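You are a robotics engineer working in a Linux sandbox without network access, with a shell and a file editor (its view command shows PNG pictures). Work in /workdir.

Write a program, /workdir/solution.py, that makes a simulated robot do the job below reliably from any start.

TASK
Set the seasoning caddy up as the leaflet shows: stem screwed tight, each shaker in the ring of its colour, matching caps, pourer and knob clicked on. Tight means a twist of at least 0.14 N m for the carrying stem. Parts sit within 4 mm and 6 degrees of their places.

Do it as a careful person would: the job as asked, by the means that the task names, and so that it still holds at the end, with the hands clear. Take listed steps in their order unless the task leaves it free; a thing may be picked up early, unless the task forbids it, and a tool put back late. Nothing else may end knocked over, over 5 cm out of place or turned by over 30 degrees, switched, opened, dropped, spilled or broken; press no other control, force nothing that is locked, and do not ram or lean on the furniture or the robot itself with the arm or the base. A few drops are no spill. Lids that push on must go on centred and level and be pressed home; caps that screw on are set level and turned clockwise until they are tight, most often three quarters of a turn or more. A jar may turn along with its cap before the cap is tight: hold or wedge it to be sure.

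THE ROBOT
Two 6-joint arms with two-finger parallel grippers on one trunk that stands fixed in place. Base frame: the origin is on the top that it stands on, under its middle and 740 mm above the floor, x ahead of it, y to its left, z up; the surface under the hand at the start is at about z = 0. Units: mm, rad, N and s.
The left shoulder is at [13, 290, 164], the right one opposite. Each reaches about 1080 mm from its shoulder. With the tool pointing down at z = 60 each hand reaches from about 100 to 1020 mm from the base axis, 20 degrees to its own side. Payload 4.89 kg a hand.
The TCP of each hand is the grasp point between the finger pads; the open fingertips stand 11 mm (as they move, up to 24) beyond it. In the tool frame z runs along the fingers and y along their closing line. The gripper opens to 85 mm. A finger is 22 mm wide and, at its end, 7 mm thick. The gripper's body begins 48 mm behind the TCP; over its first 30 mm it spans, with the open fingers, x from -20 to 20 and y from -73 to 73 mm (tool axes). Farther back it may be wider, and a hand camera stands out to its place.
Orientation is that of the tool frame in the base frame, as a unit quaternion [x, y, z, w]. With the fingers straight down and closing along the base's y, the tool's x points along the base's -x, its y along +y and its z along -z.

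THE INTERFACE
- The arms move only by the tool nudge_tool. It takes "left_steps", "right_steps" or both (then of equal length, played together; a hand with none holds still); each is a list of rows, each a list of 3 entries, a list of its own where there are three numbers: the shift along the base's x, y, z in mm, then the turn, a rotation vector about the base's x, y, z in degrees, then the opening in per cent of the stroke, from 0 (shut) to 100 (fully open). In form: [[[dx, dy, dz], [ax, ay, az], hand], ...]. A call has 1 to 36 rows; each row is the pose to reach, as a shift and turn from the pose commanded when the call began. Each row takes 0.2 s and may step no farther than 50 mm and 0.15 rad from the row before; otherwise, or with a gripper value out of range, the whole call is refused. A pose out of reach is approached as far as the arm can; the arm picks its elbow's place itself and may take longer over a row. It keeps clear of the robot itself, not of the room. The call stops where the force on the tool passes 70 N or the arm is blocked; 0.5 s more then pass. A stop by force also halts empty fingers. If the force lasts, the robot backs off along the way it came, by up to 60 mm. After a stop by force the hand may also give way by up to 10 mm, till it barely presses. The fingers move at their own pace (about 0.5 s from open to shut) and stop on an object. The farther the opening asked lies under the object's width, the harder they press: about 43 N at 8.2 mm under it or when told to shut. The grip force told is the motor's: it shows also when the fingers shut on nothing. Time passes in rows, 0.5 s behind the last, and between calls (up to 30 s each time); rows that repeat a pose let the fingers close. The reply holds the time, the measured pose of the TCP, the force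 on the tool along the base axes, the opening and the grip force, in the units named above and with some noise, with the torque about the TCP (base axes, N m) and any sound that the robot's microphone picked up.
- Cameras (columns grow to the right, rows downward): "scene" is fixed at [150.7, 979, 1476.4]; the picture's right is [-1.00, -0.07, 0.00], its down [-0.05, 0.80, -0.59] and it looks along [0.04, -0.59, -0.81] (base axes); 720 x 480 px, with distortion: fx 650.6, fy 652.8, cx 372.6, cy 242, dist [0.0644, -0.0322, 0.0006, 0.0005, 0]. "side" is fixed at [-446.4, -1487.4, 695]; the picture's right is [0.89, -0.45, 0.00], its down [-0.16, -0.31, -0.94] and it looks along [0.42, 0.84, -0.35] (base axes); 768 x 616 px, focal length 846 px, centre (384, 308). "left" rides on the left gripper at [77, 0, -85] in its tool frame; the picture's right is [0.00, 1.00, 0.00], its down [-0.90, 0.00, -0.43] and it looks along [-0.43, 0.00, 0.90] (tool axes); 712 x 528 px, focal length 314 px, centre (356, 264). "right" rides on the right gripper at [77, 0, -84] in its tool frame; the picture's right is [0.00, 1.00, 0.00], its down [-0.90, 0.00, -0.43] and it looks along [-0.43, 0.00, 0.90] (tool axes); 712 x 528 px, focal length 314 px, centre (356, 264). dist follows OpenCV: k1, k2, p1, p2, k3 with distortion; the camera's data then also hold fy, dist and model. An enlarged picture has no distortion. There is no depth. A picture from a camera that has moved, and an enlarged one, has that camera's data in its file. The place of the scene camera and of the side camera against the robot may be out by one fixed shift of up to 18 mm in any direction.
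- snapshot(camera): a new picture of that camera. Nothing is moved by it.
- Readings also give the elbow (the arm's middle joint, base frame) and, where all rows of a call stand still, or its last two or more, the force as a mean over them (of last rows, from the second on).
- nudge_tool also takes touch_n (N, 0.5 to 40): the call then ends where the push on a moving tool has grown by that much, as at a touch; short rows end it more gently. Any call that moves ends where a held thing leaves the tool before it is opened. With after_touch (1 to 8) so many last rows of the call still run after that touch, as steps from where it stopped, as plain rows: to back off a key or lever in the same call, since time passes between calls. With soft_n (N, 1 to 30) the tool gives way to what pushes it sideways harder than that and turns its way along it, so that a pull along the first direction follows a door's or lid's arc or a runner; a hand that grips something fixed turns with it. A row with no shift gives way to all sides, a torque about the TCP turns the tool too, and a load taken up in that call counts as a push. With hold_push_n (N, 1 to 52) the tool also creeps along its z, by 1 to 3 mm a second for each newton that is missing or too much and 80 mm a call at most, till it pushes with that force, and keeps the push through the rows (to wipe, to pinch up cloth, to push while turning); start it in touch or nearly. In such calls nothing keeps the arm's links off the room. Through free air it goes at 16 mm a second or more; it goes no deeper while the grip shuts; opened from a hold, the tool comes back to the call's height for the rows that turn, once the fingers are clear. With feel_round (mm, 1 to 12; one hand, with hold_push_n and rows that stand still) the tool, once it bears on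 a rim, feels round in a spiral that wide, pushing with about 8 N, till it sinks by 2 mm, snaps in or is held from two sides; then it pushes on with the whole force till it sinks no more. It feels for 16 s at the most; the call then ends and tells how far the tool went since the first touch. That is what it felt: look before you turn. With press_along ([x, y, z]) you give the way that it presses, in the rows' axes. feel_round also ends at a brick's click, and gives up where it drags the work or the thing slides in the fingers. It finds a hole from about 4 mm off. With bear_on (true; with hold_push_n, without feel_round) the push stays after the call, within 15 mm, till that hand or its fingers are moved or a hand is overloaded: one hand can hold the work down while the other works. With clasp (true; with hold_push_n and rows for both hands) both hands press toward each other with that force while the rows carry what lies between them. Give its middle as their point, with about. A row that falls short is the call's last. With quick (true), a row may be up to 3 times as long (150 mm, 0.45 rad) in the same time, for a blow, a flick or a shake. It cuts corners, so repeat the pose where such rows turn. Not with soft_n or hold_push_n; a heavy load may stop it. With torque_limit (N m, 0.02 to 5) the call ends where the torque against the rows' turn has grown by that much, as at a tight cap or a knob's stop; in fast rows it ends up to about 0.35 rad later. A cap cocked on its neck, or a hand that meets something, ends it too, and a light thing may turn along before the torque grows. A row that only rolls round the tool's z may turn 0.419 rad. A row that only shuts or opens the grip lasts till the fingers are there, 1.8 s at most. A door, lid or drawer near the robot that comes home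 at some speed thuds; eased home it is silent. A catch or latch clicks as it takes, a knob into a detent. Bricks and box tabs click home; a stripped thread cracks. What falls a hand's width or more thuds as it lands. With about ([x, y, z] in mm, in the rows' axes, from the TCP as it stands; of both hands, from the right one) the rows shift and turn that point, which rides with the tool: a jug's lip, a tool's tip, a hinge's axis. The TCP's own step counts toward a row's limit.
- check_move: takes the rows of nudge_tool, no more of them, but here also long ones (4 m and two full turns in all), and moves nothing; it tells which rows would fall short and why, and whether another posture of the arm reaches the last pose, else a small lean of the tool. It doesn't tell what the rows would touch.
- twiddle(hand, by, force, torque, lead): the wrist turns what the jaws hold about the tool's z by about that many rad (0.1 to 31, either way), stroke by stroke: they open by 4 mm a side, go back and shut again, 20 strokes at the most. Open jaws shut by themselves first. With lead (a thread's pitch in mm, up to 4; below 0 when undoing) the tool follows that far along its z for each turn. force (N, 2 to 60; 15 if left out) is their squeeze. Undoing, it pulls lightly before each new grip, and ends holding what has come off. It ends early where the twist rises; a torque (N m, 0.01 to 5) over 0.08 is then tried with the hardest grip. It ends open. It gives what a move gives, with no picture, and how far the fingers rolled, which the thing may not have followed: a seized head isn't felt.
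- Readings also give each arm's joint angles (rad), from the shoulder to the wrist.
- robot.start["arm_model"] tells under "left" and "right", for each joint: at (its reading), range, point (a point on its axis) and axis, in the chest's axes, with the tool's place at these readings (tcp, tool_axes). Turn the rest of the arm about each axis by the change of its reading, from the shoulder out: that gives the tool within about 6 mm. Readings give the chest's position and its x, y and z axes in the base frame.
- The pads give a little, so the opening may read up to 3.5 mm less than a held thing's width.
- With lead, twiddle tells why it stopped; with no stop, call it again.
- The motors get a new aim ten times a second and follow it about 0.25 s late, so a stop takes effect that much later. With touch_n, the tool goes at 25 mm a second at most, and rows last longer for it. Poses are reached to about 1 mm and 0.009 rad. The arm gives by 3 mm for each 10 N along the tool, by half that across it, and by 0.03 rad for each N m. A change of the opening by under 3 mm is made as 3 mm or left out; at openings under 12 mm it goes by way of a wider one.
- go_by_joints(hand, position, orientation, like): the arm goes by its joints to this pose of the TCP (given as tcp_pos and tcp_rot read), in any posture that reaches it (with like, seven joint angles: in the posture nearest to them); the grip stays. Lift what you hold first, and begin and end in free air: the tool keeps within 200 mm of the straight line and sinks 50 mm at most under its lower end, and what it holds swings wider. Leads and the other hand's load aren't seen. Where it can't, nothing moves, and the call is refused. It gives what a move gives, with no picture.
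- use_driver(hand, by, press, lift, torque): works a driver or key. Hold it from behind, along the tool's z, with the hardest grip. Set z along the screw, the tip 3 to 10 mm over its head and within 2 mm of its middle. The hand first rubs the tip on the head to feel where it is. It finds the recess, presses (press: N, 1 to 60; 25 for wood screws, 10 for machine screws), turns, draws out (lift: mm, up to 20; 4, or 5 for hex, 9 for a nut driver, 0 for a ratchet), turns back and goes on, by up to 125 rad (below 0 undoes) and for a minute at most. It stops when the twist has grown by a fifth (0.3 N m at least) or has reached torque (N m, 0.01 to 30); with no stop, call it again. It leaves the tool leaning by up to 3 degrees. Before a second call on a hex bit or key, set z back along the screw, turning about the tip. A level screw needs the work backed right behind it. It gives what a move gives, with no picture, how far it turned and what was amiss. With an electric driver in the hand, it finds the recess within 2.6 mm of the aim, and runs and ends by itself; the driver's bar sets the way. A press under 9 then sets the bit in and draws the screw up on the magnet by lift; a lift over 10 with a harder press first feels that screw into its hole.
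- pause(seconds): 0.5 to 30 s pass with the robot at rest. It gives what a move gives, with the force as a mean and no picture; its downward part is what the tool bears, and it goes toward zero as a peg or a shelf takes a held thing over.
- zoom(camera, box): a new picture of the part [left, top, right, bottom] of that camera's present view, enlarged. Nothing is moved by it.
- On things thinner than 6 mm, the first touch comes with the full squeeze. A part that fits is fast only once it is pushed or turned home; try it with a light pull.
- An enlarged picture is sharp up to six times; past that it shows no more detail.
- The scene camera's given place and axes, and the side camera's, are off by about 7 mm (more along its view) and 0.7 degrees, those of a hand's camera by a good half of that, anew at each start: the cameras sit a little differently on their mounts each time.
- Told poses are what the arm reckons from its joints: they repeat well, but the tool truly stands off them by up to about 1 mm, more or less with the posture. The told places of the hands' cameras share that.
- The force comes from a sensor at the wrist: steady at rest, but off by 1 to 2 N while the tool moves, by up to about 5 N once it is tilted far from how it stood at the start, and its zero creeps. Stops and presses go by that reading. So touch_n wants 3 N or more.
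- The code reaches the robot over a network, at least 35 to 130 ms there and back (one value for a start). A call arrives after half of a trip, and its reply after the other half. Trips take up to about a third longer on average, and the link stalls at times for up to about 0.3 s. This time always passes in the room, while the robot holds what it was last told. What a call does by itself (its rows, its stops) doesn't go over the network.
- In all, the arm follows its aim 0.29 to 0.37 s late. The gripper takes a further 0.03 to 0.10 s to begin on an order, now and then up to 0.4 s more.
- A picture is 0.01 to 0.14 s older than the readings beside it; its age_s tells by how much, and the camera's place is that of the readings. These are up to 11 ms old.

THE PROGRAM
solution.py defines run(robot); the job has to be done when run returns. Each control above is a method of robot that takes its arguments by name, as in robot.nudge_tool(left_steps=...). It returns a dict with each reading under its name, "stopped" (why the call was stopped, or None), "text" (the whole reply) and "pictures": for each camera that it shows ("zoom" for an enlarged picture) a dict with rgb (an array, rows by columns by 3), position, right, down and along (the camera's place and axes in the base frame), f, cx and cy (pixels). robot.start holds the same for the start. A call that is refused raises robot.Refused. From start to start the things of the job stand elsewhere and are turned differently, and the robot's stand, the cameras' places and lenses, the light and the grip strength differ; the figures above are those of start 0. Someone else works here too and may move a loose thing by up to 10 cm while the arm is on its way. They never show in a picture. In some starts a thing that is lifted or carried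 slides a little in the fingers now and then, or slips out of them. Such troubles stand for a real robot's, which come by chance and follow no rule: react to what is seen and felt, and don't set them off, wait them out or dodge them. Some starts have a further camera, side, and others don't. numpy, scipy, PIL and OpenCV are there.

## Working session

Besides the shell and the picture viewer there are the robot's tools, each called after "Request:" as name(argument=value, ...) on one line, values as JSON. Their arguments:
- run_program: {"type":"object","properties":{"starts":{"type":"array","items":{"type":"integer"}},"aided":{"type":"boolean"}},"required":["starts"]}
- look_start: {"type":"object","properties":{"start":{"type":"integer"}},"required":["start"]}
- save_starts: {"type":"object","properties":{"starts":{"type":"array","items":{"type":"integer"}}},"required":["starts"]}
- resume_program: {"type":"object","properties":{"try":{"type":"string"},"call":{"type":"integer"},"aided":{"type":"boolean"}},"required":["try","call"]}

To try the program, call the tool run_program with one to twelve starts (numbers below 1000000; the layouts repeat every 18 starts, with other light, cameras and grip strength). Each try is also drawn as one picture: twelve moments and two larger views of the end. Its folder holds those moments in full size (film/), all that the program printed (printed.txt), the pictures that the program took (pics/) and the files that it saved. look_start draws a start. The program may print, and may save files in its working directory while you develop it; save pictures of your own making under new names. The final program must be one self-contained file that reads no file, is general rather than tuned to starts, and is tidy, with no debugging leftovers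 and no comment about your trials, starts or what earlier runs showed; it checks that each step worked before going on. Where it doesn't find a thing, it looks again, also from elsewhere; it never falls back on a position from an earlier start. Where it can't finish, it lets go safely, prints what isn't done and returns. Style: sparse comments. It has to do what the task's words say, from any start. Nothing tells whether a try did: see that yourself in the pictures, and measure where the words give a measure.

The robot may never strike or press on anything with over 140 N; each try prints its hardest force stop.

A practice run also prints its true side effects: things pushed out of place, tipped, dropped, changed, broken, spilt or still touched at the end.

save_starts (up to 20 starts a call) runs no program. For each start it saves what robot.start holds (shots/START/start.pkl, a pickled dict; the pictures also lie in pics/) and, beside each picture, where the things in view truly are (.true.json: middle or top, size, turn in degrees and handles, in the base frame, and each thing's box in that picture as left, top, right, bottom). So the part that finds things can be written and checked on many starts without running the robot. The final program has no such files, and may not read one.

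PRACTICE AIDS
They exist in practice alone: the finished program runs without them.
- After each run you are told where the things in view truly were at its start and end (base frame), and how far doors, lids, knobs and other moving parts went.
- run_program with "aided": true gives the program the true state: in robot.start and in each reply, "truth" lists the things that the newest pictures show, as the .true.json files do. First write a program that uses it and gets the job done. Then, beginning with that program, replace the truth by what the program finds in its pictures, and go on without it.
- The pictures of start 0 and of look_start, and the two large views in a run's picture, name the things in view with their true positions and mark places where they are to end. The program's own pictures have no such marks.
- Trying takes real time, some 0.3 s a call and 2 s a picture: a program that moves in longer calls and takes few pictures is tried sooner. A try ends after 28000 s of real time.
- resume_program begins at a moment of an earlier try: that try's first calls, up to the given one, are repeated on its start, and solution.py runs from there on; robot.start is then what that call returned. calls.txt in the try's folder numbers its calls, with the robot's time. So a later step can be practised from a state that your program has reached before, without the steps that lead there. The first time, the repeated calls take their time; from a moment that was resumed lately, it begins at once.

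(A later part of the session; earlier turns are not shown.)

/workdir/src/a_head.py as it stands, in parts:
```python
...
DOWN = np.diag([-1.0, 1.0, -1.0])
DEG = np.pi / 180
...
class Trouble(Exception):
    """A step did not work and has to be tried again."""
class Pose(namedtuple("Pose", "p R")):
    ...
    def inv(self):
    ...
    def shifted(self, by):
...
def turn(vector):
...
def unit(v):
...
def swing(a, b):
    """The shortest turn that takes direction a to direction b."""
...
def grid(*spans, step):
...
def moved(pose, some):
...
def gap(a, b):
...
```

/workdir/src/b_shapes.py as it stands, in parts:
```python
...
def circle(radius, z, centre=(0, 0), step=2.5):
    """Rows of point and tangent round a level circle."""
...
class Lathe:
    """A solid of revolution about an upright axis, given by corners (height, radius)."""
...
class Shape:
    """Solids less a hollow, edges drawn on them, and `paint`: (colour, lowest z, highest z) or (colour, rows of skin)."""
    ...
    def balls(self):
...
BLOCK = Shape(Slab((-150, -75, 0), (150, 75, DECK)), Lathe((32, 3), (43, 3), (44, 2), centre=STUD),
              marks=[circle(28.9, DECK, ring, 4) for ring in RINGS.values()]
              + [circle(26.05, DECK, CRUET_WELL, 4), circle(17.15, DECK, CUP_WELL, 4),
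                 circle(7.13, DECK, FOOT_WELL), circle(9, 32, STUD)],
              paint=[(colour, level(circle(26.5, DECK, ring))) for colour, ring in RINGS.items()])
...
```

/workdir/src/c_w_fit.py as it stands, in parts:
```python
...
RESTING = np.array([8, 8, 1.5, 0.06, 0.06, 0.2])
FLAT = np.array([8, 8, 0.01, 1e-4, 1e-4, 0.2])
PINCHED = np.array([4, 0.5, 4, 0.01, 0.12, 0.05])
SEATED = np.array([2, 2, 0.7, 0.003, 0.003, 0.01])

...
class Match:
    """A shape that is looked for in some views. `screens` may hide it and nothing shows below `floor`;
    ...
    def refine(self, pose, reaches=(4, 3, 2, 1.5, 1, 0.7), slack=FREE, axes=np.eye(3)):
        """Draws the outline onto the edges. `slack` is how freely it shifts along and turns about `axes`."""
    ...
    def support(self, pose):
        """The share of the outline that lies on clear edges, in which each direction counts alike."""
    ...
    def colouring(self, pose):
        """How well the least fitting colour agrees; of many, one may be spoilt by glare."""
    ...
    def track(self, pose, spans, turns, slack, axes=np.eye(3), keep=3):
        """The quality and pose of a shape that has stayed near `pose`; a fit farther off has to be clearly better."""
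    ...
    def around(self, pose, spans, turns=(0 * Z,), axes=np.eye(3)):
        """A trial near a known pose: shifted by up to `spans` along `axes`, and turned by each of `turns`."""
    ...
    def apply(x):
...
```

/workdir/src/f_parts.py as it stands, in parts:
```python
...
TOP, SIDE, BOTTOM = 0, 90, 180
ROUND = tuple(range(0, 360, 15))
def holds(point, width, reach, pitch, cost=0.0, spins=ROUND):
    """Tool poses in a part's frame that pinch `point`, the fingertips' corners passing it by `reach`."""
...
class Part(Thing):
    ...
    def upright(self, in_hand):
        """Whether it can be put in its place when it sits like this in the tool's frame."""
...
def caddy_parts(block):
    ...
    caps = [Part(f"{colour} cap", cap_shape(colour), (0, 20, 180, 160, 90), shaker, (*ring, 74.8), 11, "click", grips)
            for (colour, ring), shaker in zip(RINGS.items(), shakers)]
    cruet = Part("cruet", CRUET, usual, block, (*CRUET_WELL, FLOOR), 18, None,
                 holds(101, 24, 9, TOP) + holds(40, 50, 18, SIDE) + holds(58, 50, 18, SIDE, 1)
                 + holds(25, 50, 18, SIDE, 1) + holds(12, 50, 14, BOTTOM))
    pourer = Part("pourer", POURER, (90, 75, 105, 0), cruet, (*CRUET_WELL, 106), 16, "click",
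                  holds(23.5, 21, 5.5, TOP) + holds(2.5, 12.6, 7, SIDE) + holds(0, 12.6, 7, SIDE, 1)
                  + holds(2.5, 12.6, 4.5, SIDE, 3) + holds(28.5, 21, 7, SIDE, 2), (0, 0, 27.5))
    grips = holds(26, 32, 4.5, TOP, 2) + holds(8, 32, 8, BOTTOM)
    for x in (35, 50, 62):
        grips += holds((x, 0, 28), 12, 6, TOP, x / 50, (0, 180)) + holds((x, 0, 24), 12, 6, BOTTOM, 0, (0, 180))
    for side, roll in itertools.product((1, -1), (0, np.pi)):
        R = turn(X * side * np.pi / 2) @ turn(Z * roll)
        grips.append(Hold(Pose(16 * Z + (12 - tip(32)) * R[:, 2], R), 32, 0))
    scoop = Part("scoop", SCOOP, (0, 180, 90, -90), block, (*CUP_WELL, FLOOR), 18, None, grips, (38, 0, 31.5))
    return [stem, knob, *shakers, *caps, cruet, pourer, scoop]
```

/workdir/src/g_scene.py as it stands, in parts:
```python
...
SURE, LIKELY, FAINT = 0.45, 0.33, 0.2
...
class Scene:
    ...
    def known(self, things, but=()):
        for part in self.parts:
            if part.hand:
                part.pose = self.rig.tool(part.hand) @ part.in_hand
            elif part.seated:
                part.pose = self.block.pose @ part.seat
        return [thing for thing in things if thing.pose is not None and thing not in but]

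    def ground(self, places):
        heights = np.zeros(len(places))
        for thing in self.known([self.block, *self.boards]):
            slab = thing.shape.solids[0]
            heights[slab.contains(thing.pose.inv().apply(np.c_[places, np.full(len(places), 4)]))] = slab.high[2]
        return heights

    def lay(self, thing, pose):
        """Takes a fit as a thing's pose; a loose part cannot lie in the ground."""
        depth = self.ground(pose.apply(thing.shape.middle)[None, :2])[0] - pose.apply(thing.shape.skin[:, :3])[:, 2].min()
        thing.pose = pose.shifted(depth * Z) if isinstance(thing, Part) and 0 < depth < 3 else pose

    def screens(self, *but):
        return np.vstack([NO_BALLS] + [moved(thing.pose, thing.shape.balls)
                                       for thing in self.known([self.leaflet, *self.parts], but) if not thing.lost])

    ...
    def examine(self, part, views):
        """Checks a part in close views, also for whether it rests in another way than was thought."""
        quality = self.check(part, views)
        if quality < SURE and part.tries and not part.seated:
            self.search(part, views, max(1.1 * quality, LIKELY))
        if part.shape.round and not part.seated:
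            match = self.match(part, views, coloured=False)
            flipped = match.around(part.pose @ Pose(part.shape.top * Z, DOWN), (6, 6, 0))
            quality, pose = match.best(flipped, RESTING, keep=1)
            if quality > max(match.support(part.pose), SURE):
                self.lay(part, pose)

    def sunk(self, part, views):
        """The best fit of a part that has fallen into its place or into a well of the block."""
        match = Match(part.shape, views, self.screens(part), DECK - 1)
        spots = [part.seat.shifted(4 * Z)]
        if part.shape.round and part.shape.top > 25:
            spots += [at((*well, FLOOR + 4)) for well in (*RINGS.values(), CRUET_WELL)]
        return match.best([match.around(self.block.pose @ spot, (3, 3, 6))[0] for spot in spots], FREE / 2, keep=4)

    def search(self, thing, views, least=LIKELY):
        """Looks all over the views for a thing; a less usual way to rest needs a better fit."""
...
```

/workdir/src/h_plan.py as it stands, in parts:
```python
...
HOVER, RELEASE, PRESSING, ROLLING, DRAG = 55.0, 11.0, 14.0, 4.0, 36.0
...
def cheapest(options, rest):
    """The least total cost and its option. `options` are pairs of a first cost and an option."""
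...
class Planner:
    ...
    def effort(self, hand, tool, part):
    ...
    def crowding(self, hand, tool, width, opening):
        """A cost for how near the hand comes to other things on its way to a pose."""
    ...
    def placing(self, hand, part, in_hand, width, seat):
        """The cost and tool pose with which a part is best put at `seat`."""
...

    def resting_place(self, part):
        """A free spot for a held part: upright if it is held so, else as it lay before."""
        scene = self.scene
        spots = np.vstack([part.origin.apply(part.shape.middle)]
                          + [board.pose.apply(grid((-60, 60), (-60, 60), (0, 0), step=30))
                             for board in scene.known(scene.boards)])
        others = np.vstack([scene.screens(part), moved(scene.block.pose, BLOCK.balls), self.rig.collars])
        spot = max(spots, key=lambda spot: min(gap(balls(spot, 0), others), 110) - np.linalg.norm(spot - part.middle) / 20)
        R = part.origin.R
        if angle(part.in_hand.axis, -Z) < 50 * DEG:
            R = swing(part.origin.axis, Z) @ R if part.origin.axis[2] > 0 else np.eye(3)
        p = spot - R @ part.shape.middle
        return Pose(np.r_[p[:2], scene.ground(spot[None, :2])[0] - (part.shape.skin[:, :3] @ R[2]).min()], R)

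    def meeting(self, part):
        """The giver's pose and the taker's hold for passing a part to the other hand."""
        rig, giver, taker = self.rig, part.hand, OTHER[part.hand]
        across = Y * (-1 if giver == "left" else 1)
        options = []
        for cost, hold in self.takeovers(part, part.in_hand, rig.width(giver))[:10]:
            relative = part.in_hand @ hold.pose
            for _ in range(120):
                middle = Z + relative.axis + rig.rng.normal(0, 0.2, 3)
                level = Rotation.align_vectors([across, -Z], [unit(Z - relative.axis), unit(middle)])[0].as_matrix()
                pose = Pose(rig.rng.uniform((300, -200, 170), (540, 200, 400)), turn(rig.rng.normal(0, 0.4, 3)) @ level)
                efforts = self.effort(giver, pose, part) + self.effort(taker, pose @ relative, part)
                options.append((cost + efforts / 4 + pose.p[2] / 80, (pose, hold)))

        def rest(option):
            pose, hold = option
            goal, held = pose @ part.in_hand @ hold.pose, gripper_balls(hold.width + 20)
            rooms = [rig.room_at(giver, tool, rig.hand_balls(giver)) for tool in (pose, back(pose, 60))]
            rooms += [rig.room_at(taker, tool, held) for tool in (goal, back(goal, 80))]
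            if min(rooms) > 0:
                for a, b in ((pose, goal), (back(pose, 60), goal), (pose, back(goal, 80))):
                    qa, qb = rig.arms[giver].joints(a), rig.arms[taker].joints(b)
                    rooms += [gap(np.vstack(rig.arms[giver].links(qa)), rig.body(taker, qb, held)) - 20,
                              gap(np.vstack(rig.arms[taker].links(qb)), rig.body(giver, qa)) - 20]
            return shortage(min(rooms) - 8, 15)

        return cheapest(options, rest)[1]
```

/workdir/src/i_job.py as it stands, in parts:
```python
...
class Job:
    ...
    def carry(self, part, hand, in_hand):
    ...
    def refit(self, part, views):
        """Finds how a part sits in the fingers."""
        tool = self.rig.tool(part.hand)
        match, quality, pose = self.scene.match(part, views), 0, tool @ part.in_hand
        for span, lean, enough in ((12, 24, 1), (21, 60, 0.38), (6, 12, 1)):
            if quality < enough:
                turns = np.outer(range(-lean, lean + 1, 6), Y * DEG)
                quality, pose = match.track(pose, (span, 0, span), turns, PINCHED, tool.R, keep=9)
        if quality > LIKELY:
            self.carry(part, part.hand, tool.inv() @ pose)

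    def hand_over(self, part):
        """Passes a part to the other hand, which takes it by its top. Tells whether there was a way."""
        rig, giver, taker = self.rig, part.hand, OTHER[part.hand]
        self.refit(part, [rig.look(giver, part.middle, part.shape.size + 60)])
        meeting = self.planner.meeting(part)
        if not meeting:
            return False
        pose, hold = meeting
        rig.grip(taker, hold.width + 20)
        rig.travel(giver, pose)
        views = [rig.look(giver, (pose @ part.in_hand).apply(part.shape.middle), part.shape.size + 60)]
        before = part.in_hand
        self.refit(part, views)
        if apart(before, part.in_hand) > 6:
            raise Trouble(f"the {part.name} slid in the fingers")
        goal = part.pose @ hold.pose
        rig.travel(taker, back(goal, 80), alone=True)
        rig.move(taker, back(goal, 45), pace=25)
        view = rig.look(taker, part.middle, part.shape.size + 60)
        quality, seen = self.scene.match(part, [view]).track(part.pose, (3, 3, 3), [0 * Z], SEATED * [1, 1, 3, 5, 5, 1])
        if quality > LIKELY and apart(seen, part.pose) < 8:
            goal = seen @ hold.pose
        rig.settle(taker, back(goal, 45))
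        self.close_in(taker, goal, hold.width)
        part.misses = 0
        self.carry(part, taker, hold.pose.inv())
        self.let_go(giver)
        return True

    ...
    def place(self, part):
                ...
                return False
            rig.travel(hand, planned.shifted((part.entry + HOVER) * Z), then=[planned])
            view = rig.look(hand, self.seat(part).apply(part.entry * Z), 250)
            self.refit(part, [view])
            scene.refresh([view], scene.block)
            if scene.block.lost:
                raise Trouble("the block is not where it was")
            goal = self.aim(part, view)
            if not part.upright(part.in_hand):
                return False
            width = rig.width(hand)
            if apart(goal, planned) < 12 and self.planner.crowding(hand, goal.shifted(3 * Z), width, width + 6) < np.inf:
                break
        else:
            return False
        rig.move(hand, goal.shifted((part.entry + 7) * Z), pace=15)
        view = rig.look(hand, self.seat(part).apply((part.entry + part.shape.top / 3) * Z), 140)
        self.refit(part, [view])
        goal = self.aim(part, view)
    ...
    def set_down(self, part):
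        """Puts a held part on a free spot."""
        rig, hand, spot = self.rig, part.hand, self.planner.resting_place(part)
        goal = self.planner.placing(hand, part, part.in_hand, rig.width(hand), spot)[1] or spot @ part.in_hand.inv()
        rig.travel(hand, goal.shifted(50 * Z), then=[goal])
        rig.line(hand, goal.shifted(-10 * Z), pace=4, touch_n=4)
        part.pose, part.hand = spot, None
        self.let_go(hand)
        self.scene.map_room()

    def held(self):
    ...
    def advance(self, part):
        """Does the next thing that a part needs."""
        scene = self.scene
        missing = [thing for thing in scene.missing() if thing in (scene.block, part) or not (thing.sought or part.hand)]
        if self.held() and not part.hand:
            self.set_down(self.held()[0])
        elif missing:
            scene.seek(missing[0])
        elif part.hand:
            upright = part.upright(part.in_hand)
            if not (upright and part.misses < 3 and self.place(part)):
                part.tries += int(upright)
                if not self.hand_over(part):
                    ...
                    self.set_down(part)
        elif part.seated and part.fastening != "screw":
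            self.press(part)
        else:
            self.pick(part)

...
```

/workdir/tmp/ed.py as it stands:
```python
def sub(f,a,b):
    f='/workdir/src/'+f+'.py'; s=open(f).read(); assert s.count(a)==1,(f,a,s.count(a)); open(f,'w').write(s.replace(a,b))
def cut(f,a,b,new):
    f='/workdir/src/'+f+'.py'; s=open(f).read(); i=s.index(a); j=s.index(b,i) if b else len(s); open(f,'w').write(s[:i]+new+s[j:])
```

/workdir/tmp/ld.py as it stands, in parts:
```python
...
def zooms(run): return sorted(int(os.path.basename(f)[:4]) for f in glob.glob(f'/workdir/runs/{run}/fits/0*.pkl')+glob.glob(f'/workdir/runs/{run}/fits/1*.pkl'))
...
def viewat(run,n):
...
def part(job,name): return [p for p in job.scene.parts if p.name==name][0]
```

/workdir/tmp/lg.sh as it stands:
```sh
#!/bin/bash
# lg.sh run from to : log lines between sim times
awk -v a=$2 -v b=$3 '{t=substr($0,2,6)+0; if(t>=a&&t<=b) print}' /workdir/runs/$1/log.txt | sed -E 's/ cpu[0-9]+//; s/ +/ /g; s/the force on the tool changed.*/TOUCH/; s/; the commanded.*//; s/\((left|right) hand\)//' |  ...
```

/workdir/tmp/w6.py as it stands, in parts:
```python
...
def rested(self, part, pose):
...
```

View /workdir/tmp/m.png

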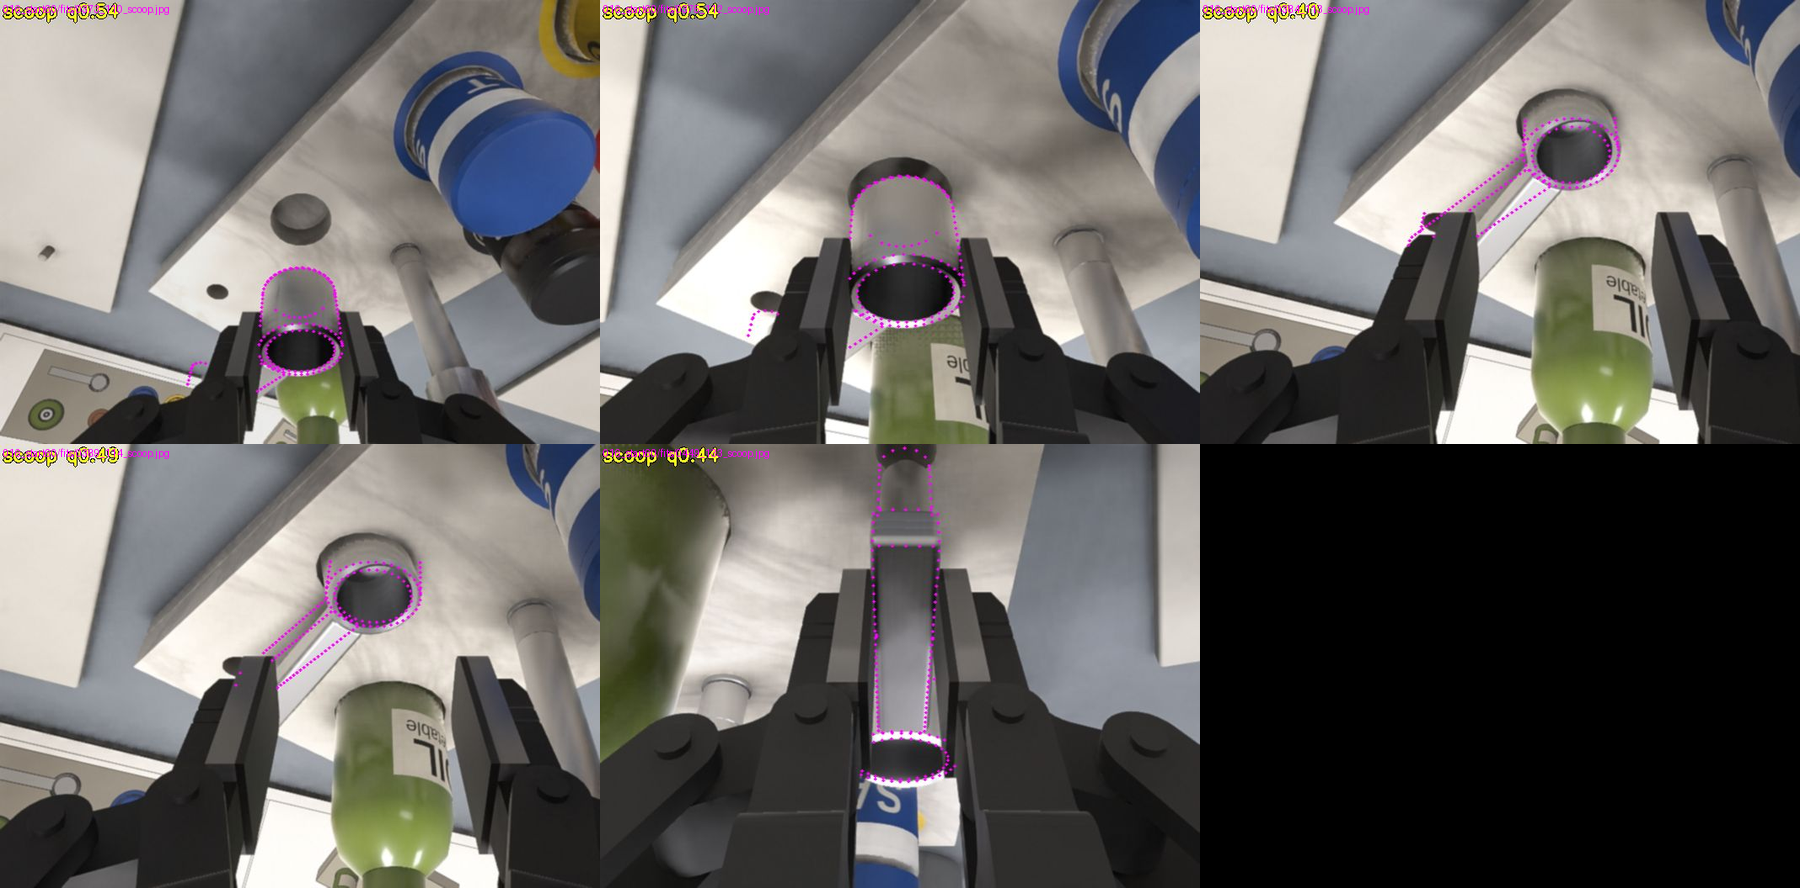

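```bash
cd /workdir && cp -r src bak/src016 && python3 - <<'E'
exec(open('/workdir/tmp/ed.py').read())
sub('f_parts','''    grips = holds(26, 32, 4.5, TOP, 2) + holds(8, 32, 8, BOTTOM)
''','''    beside_handle = [spin for spin in ROUND if abs(np.sin(spin * DEG)) < 0.6]
    grips = holds(26, 32, 4.5, TOP, 2, beside_handle) + holds(8, 32, 8, BOTTOM)
''')
sub('c_w_fit','''SEATED = np''','''UNMOVED = np.array([0.25, 0.5, 0.25, 0.01, 0.006, 0.02])
SEATED = np''')
sub('g_scene','''    def screens(self, *but):''','''    def rested(self, part):
        """The pose in which a part would come to rest on the ground."""
        middle, skin = part.middle, part.pose.apply(part.shape.skin[:, :3])
        slopes = grid((-12, 12), (-12, 12), step=0.5) * DEG
        lifts = (self.ground(skin[:, :2]) - skin[:, 2] - slopes @ (skin - middle)[:, :2].T).max(1)
        best = np.argmin(lifts + np.hypot(*slopes.T))
        R = swing(Z, unit(np.r_[-slopes[best], 1]))
        return Pose(middle + lifts[best] * Z + R @ (part.pose.p - middle), R @ part.pose.R)

    def screens(self, *but):''')
cut('g_scene','''        if quality < SURE and part.tries and not part.seated:''','''    def sunk(''','''        if part.seated:
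            return
        if quality < SURE and part.tries:
            self.search(part, views, max(1.1 * quality, LIKELY))
        match = self.match(part, views, coloured=False)
        if part.shape.round:
            flipped = match.around(part.pose @ Pose(part.shape.top * Z, DOWN), (6, 6, 0))
            quality, pose = match.best(flipped, RESTING, keep=1)
            if quality > max(match.support(part.pose), SURE):
                self.lay(part, pose)
        else:
            pose = match.refine(self.rested(part), (3, 2, 1.5, 1, 0.7), FLAT)
            if match.support(pose) > 0.8 * match.support(part.pose):
                part.pose = pose

''')
cut('h_plan','''    def resting_place(''','''    def meeting(''','''    def resting_place(self, part):
        """The poses of a held part and its tool on a free spot: best upright, else as it lay, else as it is held."""
        scene, width = self.scene, self.rig.width(part.hand)
        spots = np.vstack([part.origin.apply(part.shape.middle)]
                          + [board.pose.apply(grid((-60, 60), (-60, 60), (0, 0), step=30))
                             for board in scene.known(scene.boards)])
        others = np.vstack([scene.screens(part), moved(scene.block.pose, BLOCK.balls), self.rig.collars])
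        spot = max(spots, key=lambda spot: min(gap(balls(spot, 0), others), 110) - np.linalg.norm(spot - part.middle) / 20)
        ground, options = scene.ground(spot[None, :2])[0], []
        for cost, attitude in ((0, np.eye(3)), (10, part.origin.R), (20, DOWN @ part.in_hand.R)):
            for yaw in ROUND[::2]:
                R = turn(Z * yaw * DEG) @ attitude
                pose = Pose(np.r_[(spot - R @ part.shape.middle)[:2], ground - (part.shape.skin[:, :3] @ R[2]).min()], R)
                tool = pose @ part.in_hand.inv()
                options.append((cost + self.effort(part.hand, tool, part), (pose, tool)))
        _, choice = cheapest(options, lambda option: min(
            self.crowding(part.hand, option[1].shifted(4 * Z), width, width + RELEASE), 50))
        if choice is None:
            raise Trouble(f"there is no place for the {part.name}")
        return choice

''')
cut('i_job','''        match, quality, pose = self.scene.match(part, views), 0''','''    def hand_over(''','''        match, quality, pose = self.scene.match(part, views), 0, tool @ part.in_hand
        kept = match.refine(pose, (2, 1.5, 1, 0.7), UNMOVED, tool.R)
        for span, lean, enough in ((12, 24, 1), (21, 60, 0.38), (6, 12, 1)):
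            if quality < enough:
                turns = np.outer(range(-lean, lean + 1, 6), Y * DEG)
                quality, pose = match.track(pose, (span, 0, span), turns, PINCHED, tool.R, keep=9)
        if quality > LIKELY:
            self.carry(part, part.hand, tool.inv() @ (pose if quality > 1.1 * match.quality(kept) else kept))

''')
sub('i_job','''        pose, hold = meeting
''','''        pose, hold = meeting
        part.misses += 1
''')
sub('i_job','''            if not part.upright(part.in_hand):
                return False
''','''            if not part.upright(part.in_hand):
                raise Trouble(f"the {part.name} slid in the fingers")
''')
sub('i_job','''        rig, hand, spot = self.rig, part.hand, self.planner.resting_place(part)
        goal = self.planner.placing(hand, part, part.in_hand, rig.width(hand), spot)[1] or spot @ part.in_hand.inv()
''','''        rig, hand = self.rig, part.hand
        spot, goal = self.planner.resting_place(part)
''')
cut('i_job','''            upright = part.upright(part.in_hand)
''','''        elif part.seated and part.fastening''','''            step = self.place if part.upright(part.in_hand) else self.hand_over
            if part.misses > 2 or not step(part):
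                part.tries += 1
                self.set_down(part)
''')
E
tmp/lg.sh 016_start63 735 800 160 | head -40; grep -E 'search pourer' runs/016_start63/log.txt | cut -c1-120 | head -12
```

```text
[ 741.2 #381] ~ cruet q0.55 d[ 0.6 -0. -1.1] 0.3deg
[ 741.2 #381] ~ cruet q0.55 d[ 0. -0. -0.] 0.0deg
[ 741.2 #381] aim cruet goal [356.8 -44.7 129.1] seat [ 0. -0.1 -0.3] in_hand [ -0.5 0.7 117.3] ax[ 0 0 -100]
[ 743.3 #383] ~ cruet q0.60 d[-0.4 0. -0.3] 0.2deg
[ 743.3 #383] ~ cruet q0.60 d[ 0. -0. -0.1] 0.0deg
[ 743.3 #383] aim cruet goal [356.9 -44.7 129.2] seat [ 0. 0. -0.5] in_hand [ -0.1 0.3 117.7] ax[ 0 0 -100]
[ 750.4 #387] . l {'touch_n': 4} pos[357.6, -45.3, 128.8] F[0.5, 0.1, 0.7] w23.9 
[ 750.4 #387] insert cruet short -0.4 side [ 0.7 -0.6]
[ 753.8 #390] ~ cruet q0.57 d[ 0.8 -1.3 -1.3] 0.3deg
[ 753.8 #390] sighting cruet q0.57 True views1
[ 753.8 #390] pick pourer
[ 753.8 #390] access pourer right w12.6 op36.6 tilt2 lean90
[ 760.3 #394] ~ pourer q0.33 d[ 0. -0.9 -0.1] 1.9deg
[ 760.3 #394] search pourer q0.45 LOST
[ 760.3 #394] TROUBLE in pick pourer : the pourer is not where it was
[ 760.3 #394] recover 
[ 760.3 #394] seek pourer
[ 768.5 #400] search pourer q0.45 LOST
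[ 787.8 #408] search pourer q0.33 LOST
[  73.3 #43 cpu33]  search pourer q0.33 LOST
[ 108.2 #51 cpu37]  search pourer q0.45 LOST
[ 118.5 #57 cpu41]  search pourer q0.33 LOST
[ 135.8 #70 cpu50]  search pourer q0.33 LOST
[ 167.1 #87 cpu61]  search pourer q0.33 [ 477.5 -109.3   10.7] ax[-98  20   2]
[ 760.3 #394 cpu109]  search pourer q0.45 LOST
[ 768.5 #400 cpu112]  search pourer q0.45 LOST
[ 787.8 #408 cpu120]  search pourer q0.33 LOST
[ 817.8 #422 cpu128]  search pourer q0.33 LOST
[ 852.7 #440 cpu143]  search pourer q0.33 LOST
[ 898.1 #458 cpu158]  search pourer q0.33 LOST
[ 920.3 #464 cpu160]  search pourer q0.45 LOST
```

```bash
cd /workdir && tmp/lg.sh 016_start70 680 870 160 | grep -E 'pourer|touch' | head -60; python3 tmp/mont.py tmp/m.png 3 640 $(ls runs/016_start63/fits/0394_*pourer.jpg) $(ls runs/016_start70/fits/0*_*pourer.jpg | awk '{a[substr($0,1,26)]=$0} END{for(k in a) print a[k]}' | sort | head -5)
```

```text
[ 682.3 #330] pick pourer
[ 682.3 #330] access pourer right w12.6 op36.6 tilt30 lean120
[ 688.0 #333] ~ pourer q0.41 d[-0.4 0.1 -0.8] 1.1deg
[ 690.0 #335] ~ pourer q0.51 d[-0.4 -0.2 -1. ] 1.2deg
[ 690.0 #335] ~ pourer q0.53 d[ 0. 0.1 -1.3] 0.1deg
[ 696.5 #339] . r {'touch_n': 6} pos[194.7, -536.5, 30.7] F[0.7, -0.1, -0.2] w37.0 
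[ 699.6 #341] TROUBLE in pick pourer : the fingers did not get the part
[ 701.4 #342] pick pourer
[ 701.4 #342] access pourer right w12.6 op36.6 tilt16 lean105
[ 708.5 #345] ~ pourer q0.14 d[-12.2 14.3 0.3] 18.7deg
[ 708.5 #345] search pourer q0.45 LOST
[ 708.5 #345] TROUBLE in pick pourer : the pourer is not where it was
[ 708.5 #345] seek pourer
[ 717.4 #351] search pourer q0.45 LOST
[ 734.0 #359] search pourer q0.49 [ 154.7 -519.6 10.6] ax[-57 -82 2]
[ 734.0 #359] pick pourer
[ 734.0 #359] access pourer left w12.6 op20.6 tilt34 lean120
[ 746.2 #363] ~ pourer q0.49 d[-1.8 0.1 -1.1] 0.9deg
[ 746.2 #363] access pourer right w4.0 op4.0 tilt30 lean90
[ 766.7 #369] ~ pourer q0.41 d[ 1.6 -0.3 -0.7] 1.1deg
[ 768.7 #371] ~ pourer q0.48 d[-0.2 0.5 -1.3] 0.1deg
[ 768.7 #371] ~ pourer q0.58 d[ 0. -0.1 -1.3] 0.4deg
[ 771.3 #373] draw_clear pourer right
[ 775.5 #374] . r {'touch_n': 4} pos[154.2, -512.1, 45.2] F[1.1, 0.7, -0.9] w4.0 row 18 : TOUCH
[ 786.0 #377] pick pourer
[ 786.0 #377] access pourer right w4.0 op4.0 tilt30 lean90
[ 794.3 #380] ~ pourer q0.36 d[-7.1 3.1 -0. ] 0.8deg
[ 796.3 #382] ~ pourer q0.28 d[-1.2 0.6 -0.2] 3.2deg
[ 796.3 #382] ~ pourer q0.45 d[-1.1 0.7 -0.8] 3.4deg
[ 796.3 #382] search pourer q0.51 [ 160.7 -525.7 10.6] ax[-61 -79 1]
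[ 796.3 #382] TROUBLE in pick pourer : the pourer has moved
[ 796.3 #382] pick pourer
[ 796.3 #382] access pourer right w4.0 op4.0 tilt30 lean89
[ 805.4 #385] ~ pourer q0.43 d[ 0.5 -0.5 -0.5] 1.6deg
[ 807.5 #387] ~ pourer q0.48 d[-0.5 0.3 -1.2] 0.1deg
[ 807.5 #387] ~ pourer q0.54 d[ 0.1 -0. -1.1] 0.1deg
[ 811.2 #390] draw_clear pourer right
[ 815.4 #391] . r {'touch_n': 4} pos[159.7, -518.9, 44.5] F[-0.2, -0.1, -0.9] w4.0 row 18 : TOUCH
[ 825.3 #394] pick pourer
[ 825.3 #394] access pourer left w12.6 op36.6 tilt31 lean120
[ 839.4 #398] ~ pourer q0.50 d[-2.3 -1.7 -0.9] 7.2deg
[ 841.5 #400] ~ pourer q0.55 d[-0.6 -1. -1.1] 0.1deg
[ 841.5 #400] ~ pourer q0.58 d[ 0.5 0.6 -0.8] 0.2deg
[ 848.1 #404] . l {'touch_n': 6} pos[197.4, -512.5, 29.9] F[0.3, 0.6, 0.9] w36.3 
[ 850.9 #406] TROUBLE in pick pourer : the fingers did not get the part
[ 852.6 #407] pick pourer
[ 852.6 #407] access pourer left w12.6 op36.6 tilt30 lean120
[ 855.4 #409] ~ pourer q0.23 d[-14.9 -3.3 -0. ] 9.6deg
[ 855.4 #409] search pourer q0.45 LOST
[ 855.4 #409] TROUBLE in pick pourer : the pourer is not where it was
[ 855.4 #409] seek pourer
[ 869.0 #416] search pourer q0.45 LOST
```

View /workdir/tmp/m.png

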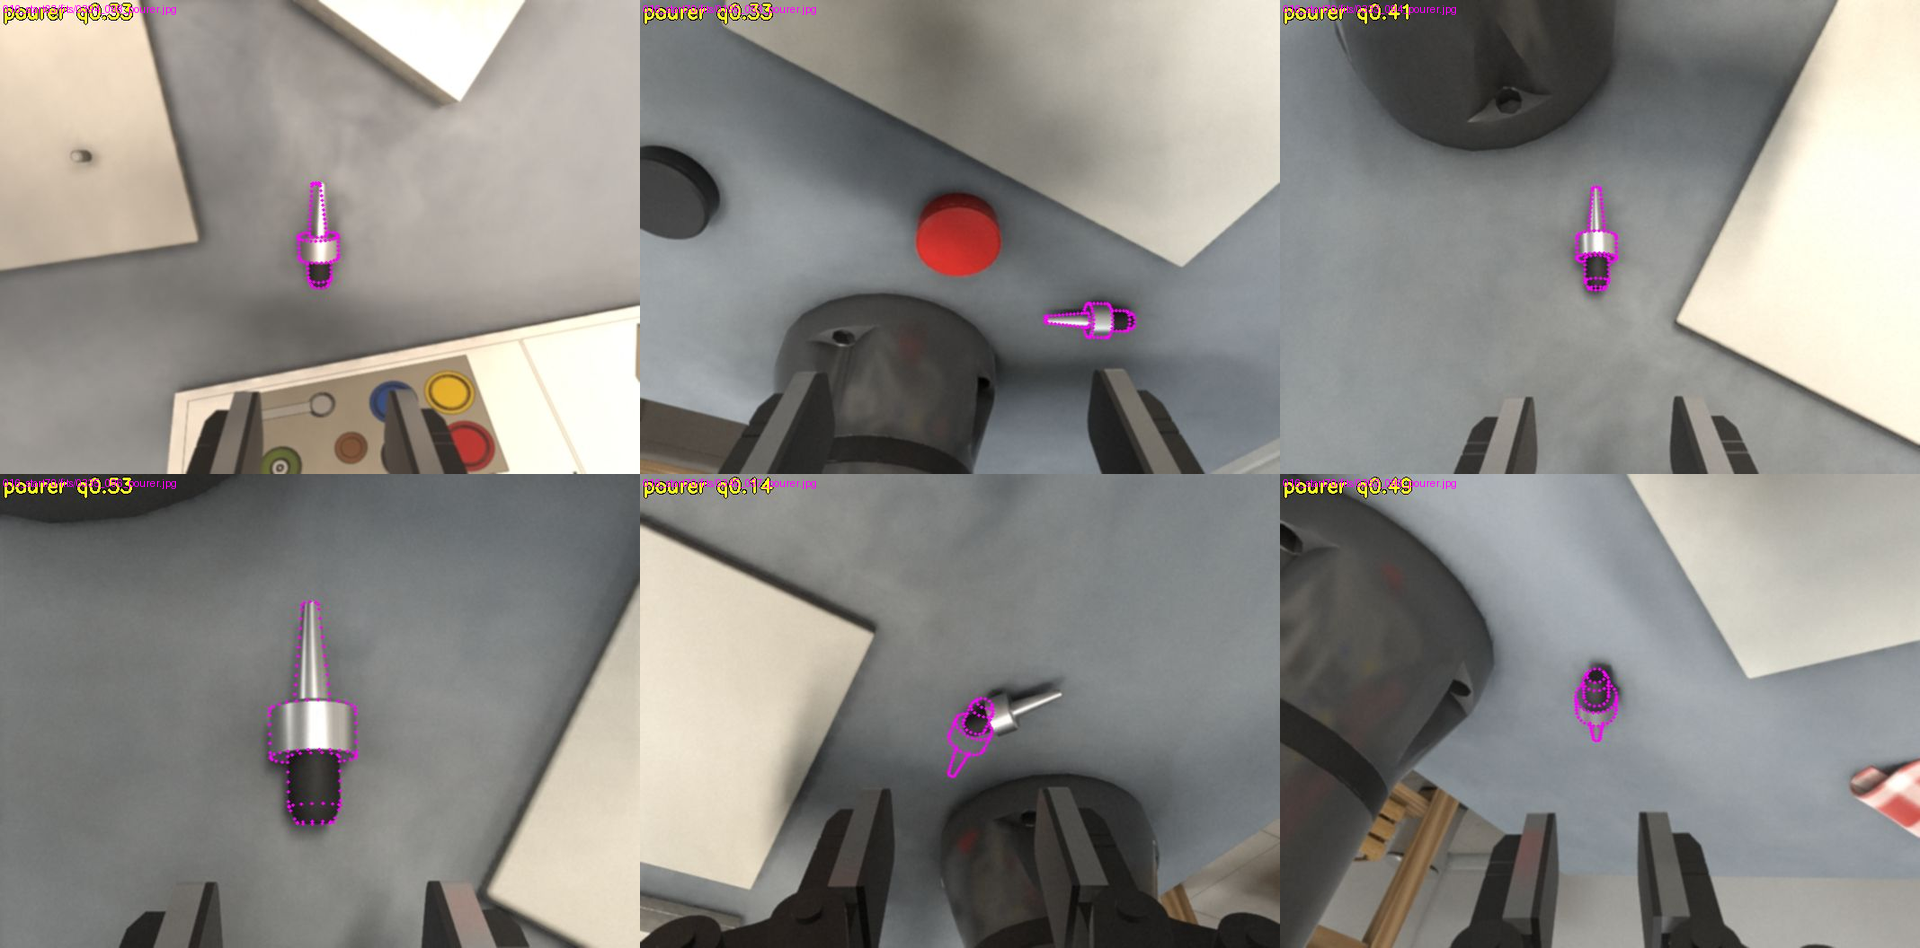

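```bash
cd /workdir && for d in runs/013_start* runs/016_start*; do n=$(grep -n -m1 'pick pourer' $d/log.txt | cut -d: -f1); [ -z "$n" ] && continue; echo -n "${d:5}: S$(grep -m1 -E 'search pourer q[0-9.]+ \[' $d/log.txt | grep -oE 'q0\.[0-9]+') "; tail -n +$n $d/log.txt | grep -E 'access|~ pourer|TROUBLE|hand_over' | sed -E 's/^\[[^]]*\] *//; s/ d\[.*//; s/~ pourer //; s/access pourer //; s/TROUBLE in .*: /!/' | head -9 | tr '\n' ' ' | cut -c1-190; echo; done; grep -n -A4 '^POURER' src/b_shapes.py; sed -n 1,165p src/c_view.py | grep -n -A32 'def edges'
```

```text
013_start36: Sq0.54 none !there is no room to take the pourer none !there is no room to take the pourer none !there is no room to take the pourer none !there is no room to take the pourer none 

013_start37: Sq0.48 right w12.6 op36.6 tilt31 lean120 q0.48 q0.48 q0.58 hand_over pourer q0.50 q0.41 q0.48 q0.51 

013_start38: Sq0.41 right w12.6 op36.6 tilt15 lean75 q0.35 q0.55 q0.51 hand_over pourer q0.51 q0.56 q0.55 q0.49 

013_start40: Sq0.51 right w12.6 op36.6 tilt16 lean105 q0.38 right w12.6 op36.6 tilt17 lean105 q0.39 left w12.6 op36.6 tilt12 lean75 q0.43 q0.52 q0.54 !the fingers met something 

013_start43: Sq0.48 right w12.6 op36.6 tilt15 lean105 q0.35 q0.43 q0.47 hand_over pourer q0.50 q0.47 q0.39 q0.54 

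013_start46: Sq0.52 right w12.6 op36.6 tilt17 lean105 q0.54 q0.55 q0.60 hand_over pourer q0.41 q0.45 q0.44 q0.52 

013_start48: Sq0.41 right w12.6 op36.6 tilt32 lean120 q0.49 q0.50 q0.56 hand_over pourer q0.42 q0.41 q0.49 q0.48 

013_start50: Sq0.53 right w12.6 op36.6 tilt31 lean120 q0.48 q0.50 q0.59 hand_over pourer q0.55 q0.55 q0.48 q0.51 

013_start51: Sq0.49 right w12.6 op36.6 tilt15 lean105 q0.40 none !there is no room to take the pourer none !there is no room to take the pourer none !there is no room to take the pourer none 

016_start54: Sq0.54 right w12.6 op36.6 tilt12 lean75 q0.36 q0.51 q0.51 hand_over pourer q0.43 q0.43 q0.42 q0.41 

016_start57: Sq0.39 right w12.6 op36.6 tilt1 lean90 q0.35 q0.49 q0.46 hand_over pourer q0.53 q0.53 q0.53 q0.53 

016_start60: Sq0.48 right w12.6 op36.6 tilt2 lean90 q0.37 q0.47 q0.50 hand_over pourer q0.52 q0.52 q0.52 q0.52 

016_start61: Sq0.43 right w12.6 op36.6 tilt0 lean90 q0.48 q0.52 q0.55 hand_over pourer q0.38 q0.39 q0.39 q0.39 

016_start62: Sq0.42 right w12.6 op36.6 tilt20 lean105 q0.37 right w12.6 op26.6 tilt1 lean90 q0.38 q0.48 q0.49 hand_over pourer q0.54 q0.55 

016_start63: Sq0.33 right w12.6 op36.6 tilt2 lean90 q0.33 !the pourer is not where it was !the pourer is not in sight !the pourer is not in sight !the pourer is not in sight !the pourer is not in sight !the pou

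016_start65: Sq0.46 right w12.6 op36.6 tilt1 lean90 q0.44 q0.53 q0.56 hand_over pourer q0.53 q0.54 q0.55 q0.55 

016_start67: Sq0.43 right w12.6 op36.6 tilt1 lean90 q0.35 q0.51 q0.48 hand_over pourer q0.54 q0.55 q0.54 q0.54 

016_start69: Sq0.42 right w12.6 op36.6 tilt1 lean90 q0.42 q0.48 q0.52 hand_over pourer q0.58 q0.58 q0.52 q0.52 

016_start70: Sq0.39 right w12.6 op36.6 tilt30 lean120 q0.41 q0.51 q0.53 !the fingers did not get the part right w12.6 op36.6 tilt16 lean105 q0.14 !the pourer is not where it was left w12.6 op20.6 tilt34 lean120

016_start71: Sq0.51 right w12.6 op36.6 tilt15 lean75 q0.42 q0.50 q0.54 hand_over pourer q0.40 q0.40 q0.41 q0.45 

153:POURER = Shape(Lathe((0, 4.4), (4, 6.3), (16, 6.3), (16, 10.5), (27.5, 10.5), (28, 4.6), (54, 2)),
154-               paint=[("black", 1, 15), ("metal", 17, 54)])
155-SCOOP = Shape(Lathe((0.5, 15.5), (1.5, 16), (31.5, 16)), Slab((15, -5.9, 22.3), (85.8, 5.9, 31.5)),
156-              Lathe((0.5, 5.5), (22, 5.5), centre=(78, 0)), hollow=Lathe((2.5, 13.4), (33, 13.4)),
157-              marks=[circle(13, 32), circle(13, 3)], paint=[("metal", 0, 32)])
143:    def edges(self, points, tangents, reach):
144-        """Finds an edge within `reach` mm of each point. Gives the direction and distance to it,
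145-        the mm that a pixel spans there, how clear an edge it is (0 to 1) and its heading in the picture."""
146-        normals = unit(np.cross(points - self.pose.p, tangents))
147-        pixels, ahead, beside = self.pixels(points + 0.1 * np.array([0 * points, tangents, normals]))
148-        along = unit(ahead - pixels)
149-        across = along[:, ::-1] * [1, -1]
150-        span = 0.1 / ((beside - pixels) * across).sum(1)
151-        reach = max(reach / np.median(np.abs(span)), 1.5)
152-        steps = np.arange(-int(reach) - 3, int(reach) + 4)
153-        lines = pixels[:, None] + steps[:, None] * across[:, None]
154-        before, middle, after = (self.sample(lines + k * along[:, None]) for k in (-1.5, 0, 1.5))
155-        strip = (before + middle + after) / 3
156-        slope = np.linalg.norm(strip[:, 2:] - strip[:, :-2], axis=2) / 2
157-        skew = np.linalg.norm(after - before, axis=2)[:, 2:-2] / 3
158-        a, b, c = slope[:, :-2], slope[:, 1:-1], slope[:, 2:]
159-        clear = ((b >= a) & (b > c)) * b ** 2 / (b ** 2 + 4 * skew ** 2 + 9)
160-        offsets = steps[2:-2] + 0.5 * (a - c) / np.minimum(a - 2 * b + c, -1e-3)
161-        best = (clear * b ** 0.25 * np.exp(-(steps[2:-2] / reach) ** 2)).argmax(1)
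162-        pick = np.arange(len(points)), best
163-        return normals, offsets[pick] * span, np.abs(span), clear[pick], np.arctan2(along[:, 1], along[:, 0])
164-
165-
```

```bash
cd /workdir && cat > tmp/w8.py <<'E'
exec(open('/workdir/tmp/ld.py').read())
def variant(k):
    L=Lathe((0, 4.4), (4, 6.3), (16, 6.3), (16, 10.5), (27.5, 10.5), (28, 4.6), (54, 2))
    if k==1: L.edges=np.vstack([circle(r,z) for z,r in ((0,4.4),(16,10.5),(27.5,10.5),(54,2))])
    if k==2:
        L=Lathe((0, 4.4), (4, 6.3), (16, 6.3), (16, 10.5), (27.2, 10.5), (28, 9.7), (28, 4.4), (54, 2))
        L.edges=np.vstack([circle(r,z) for z,r in ((0,4.4),(16,10.5),(27.5,10.3),(54,2))])
    if k==3:
        L=Lathe((0, 4.2), (4, 6.1), (16, 6.1), (16, 10.3), (27.5, 10.3), (28, 4.4), (54, 1.9))
        L.edges=np.vstack([circle(r,z) for z,r in ((0,4.2),(16,10.3),(27.5,10.3),(54,1.9))])
    return Shape(L,paint=[("black", 1, 15), ("metal", 17, 54)])
V=[variant(k) for k in range(4)]
A=[]
for run in sorted(os.listdir('/workdir/runs')):
    if run[:3] not in('016',): continue
    L=open(f'/workdir/runs/{run}/log.txt').read()
    m0=re.search(r'#(\d+) cpu\d+\] *pick pourer',L)
    if not m0: continue
    zs=[z for z in zooms(run) if int(m0[1])<z][:2]; out=[]
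    for z in zs:
        job,v=viewat(run,z); sc=job.scene; p=part(job,'pourer')
        for S in V:
            m=Match(S,[v],sc.screens(p),trust=.4); q,P=m.track(p.pose,(6,6,0),[0*Z],RESTING); out.append(m.support(P))
        out.append(m.colouring(P))
    print(run,np.array(out)); A.append(out)
print(np.median(A,0))
E
python3 tmp/w8.py
```

```text
016_start54 [0.34 0.37 0.39 0.39 0.79 0.51 0.51 0.52 0.51 0.82]
016_start57 [0.35 0.35 0.33 0.35 0.74 0.49 0.48 0.48 0.48 0.73]
016_start60 [0.37 0.4  0.41 0.4  0.74 0.47 0.48 0.46 0.46 0.71]
016_start61 [0.48 0.48 0.49 0.49 0.84 0.52 0.51 0.53 0.5  0.83]
016_start62 [0.37 0.36 0.37 0.38 0.73 0.38 0.39 0.41 0.39 0.75]
016_start63 [0.33 0.33 0.31 0.33 0.76 0.32 0.32 0.32 0.33 0.71]
016_start65 [0.44 0.46 0.45 0.44 0.79 0.53 0.53 0.49 0.48 0.74]
016_start67 [0.35 0.36 0.38 0.38 0.74 0.51 0.51 0.5  0.5  0.7 ]
016_start69 [0.42 0.44 0.45 0.45 0.67 0.48 0.49 0.49 0.48 0.75]
016_start70 [0.41 0.44 0.44 0.44 0.83 0.51 0.49 0.5  0.47 0.83]
016_start71 [0.42 0.41 0.43 0.41 0.72 0.5  0.5  0.51 0.5  0.8 ]
[0.37 0.4  0.41 0.4  0.74 0.5  0.49 0.49 0.48 0.75]
```

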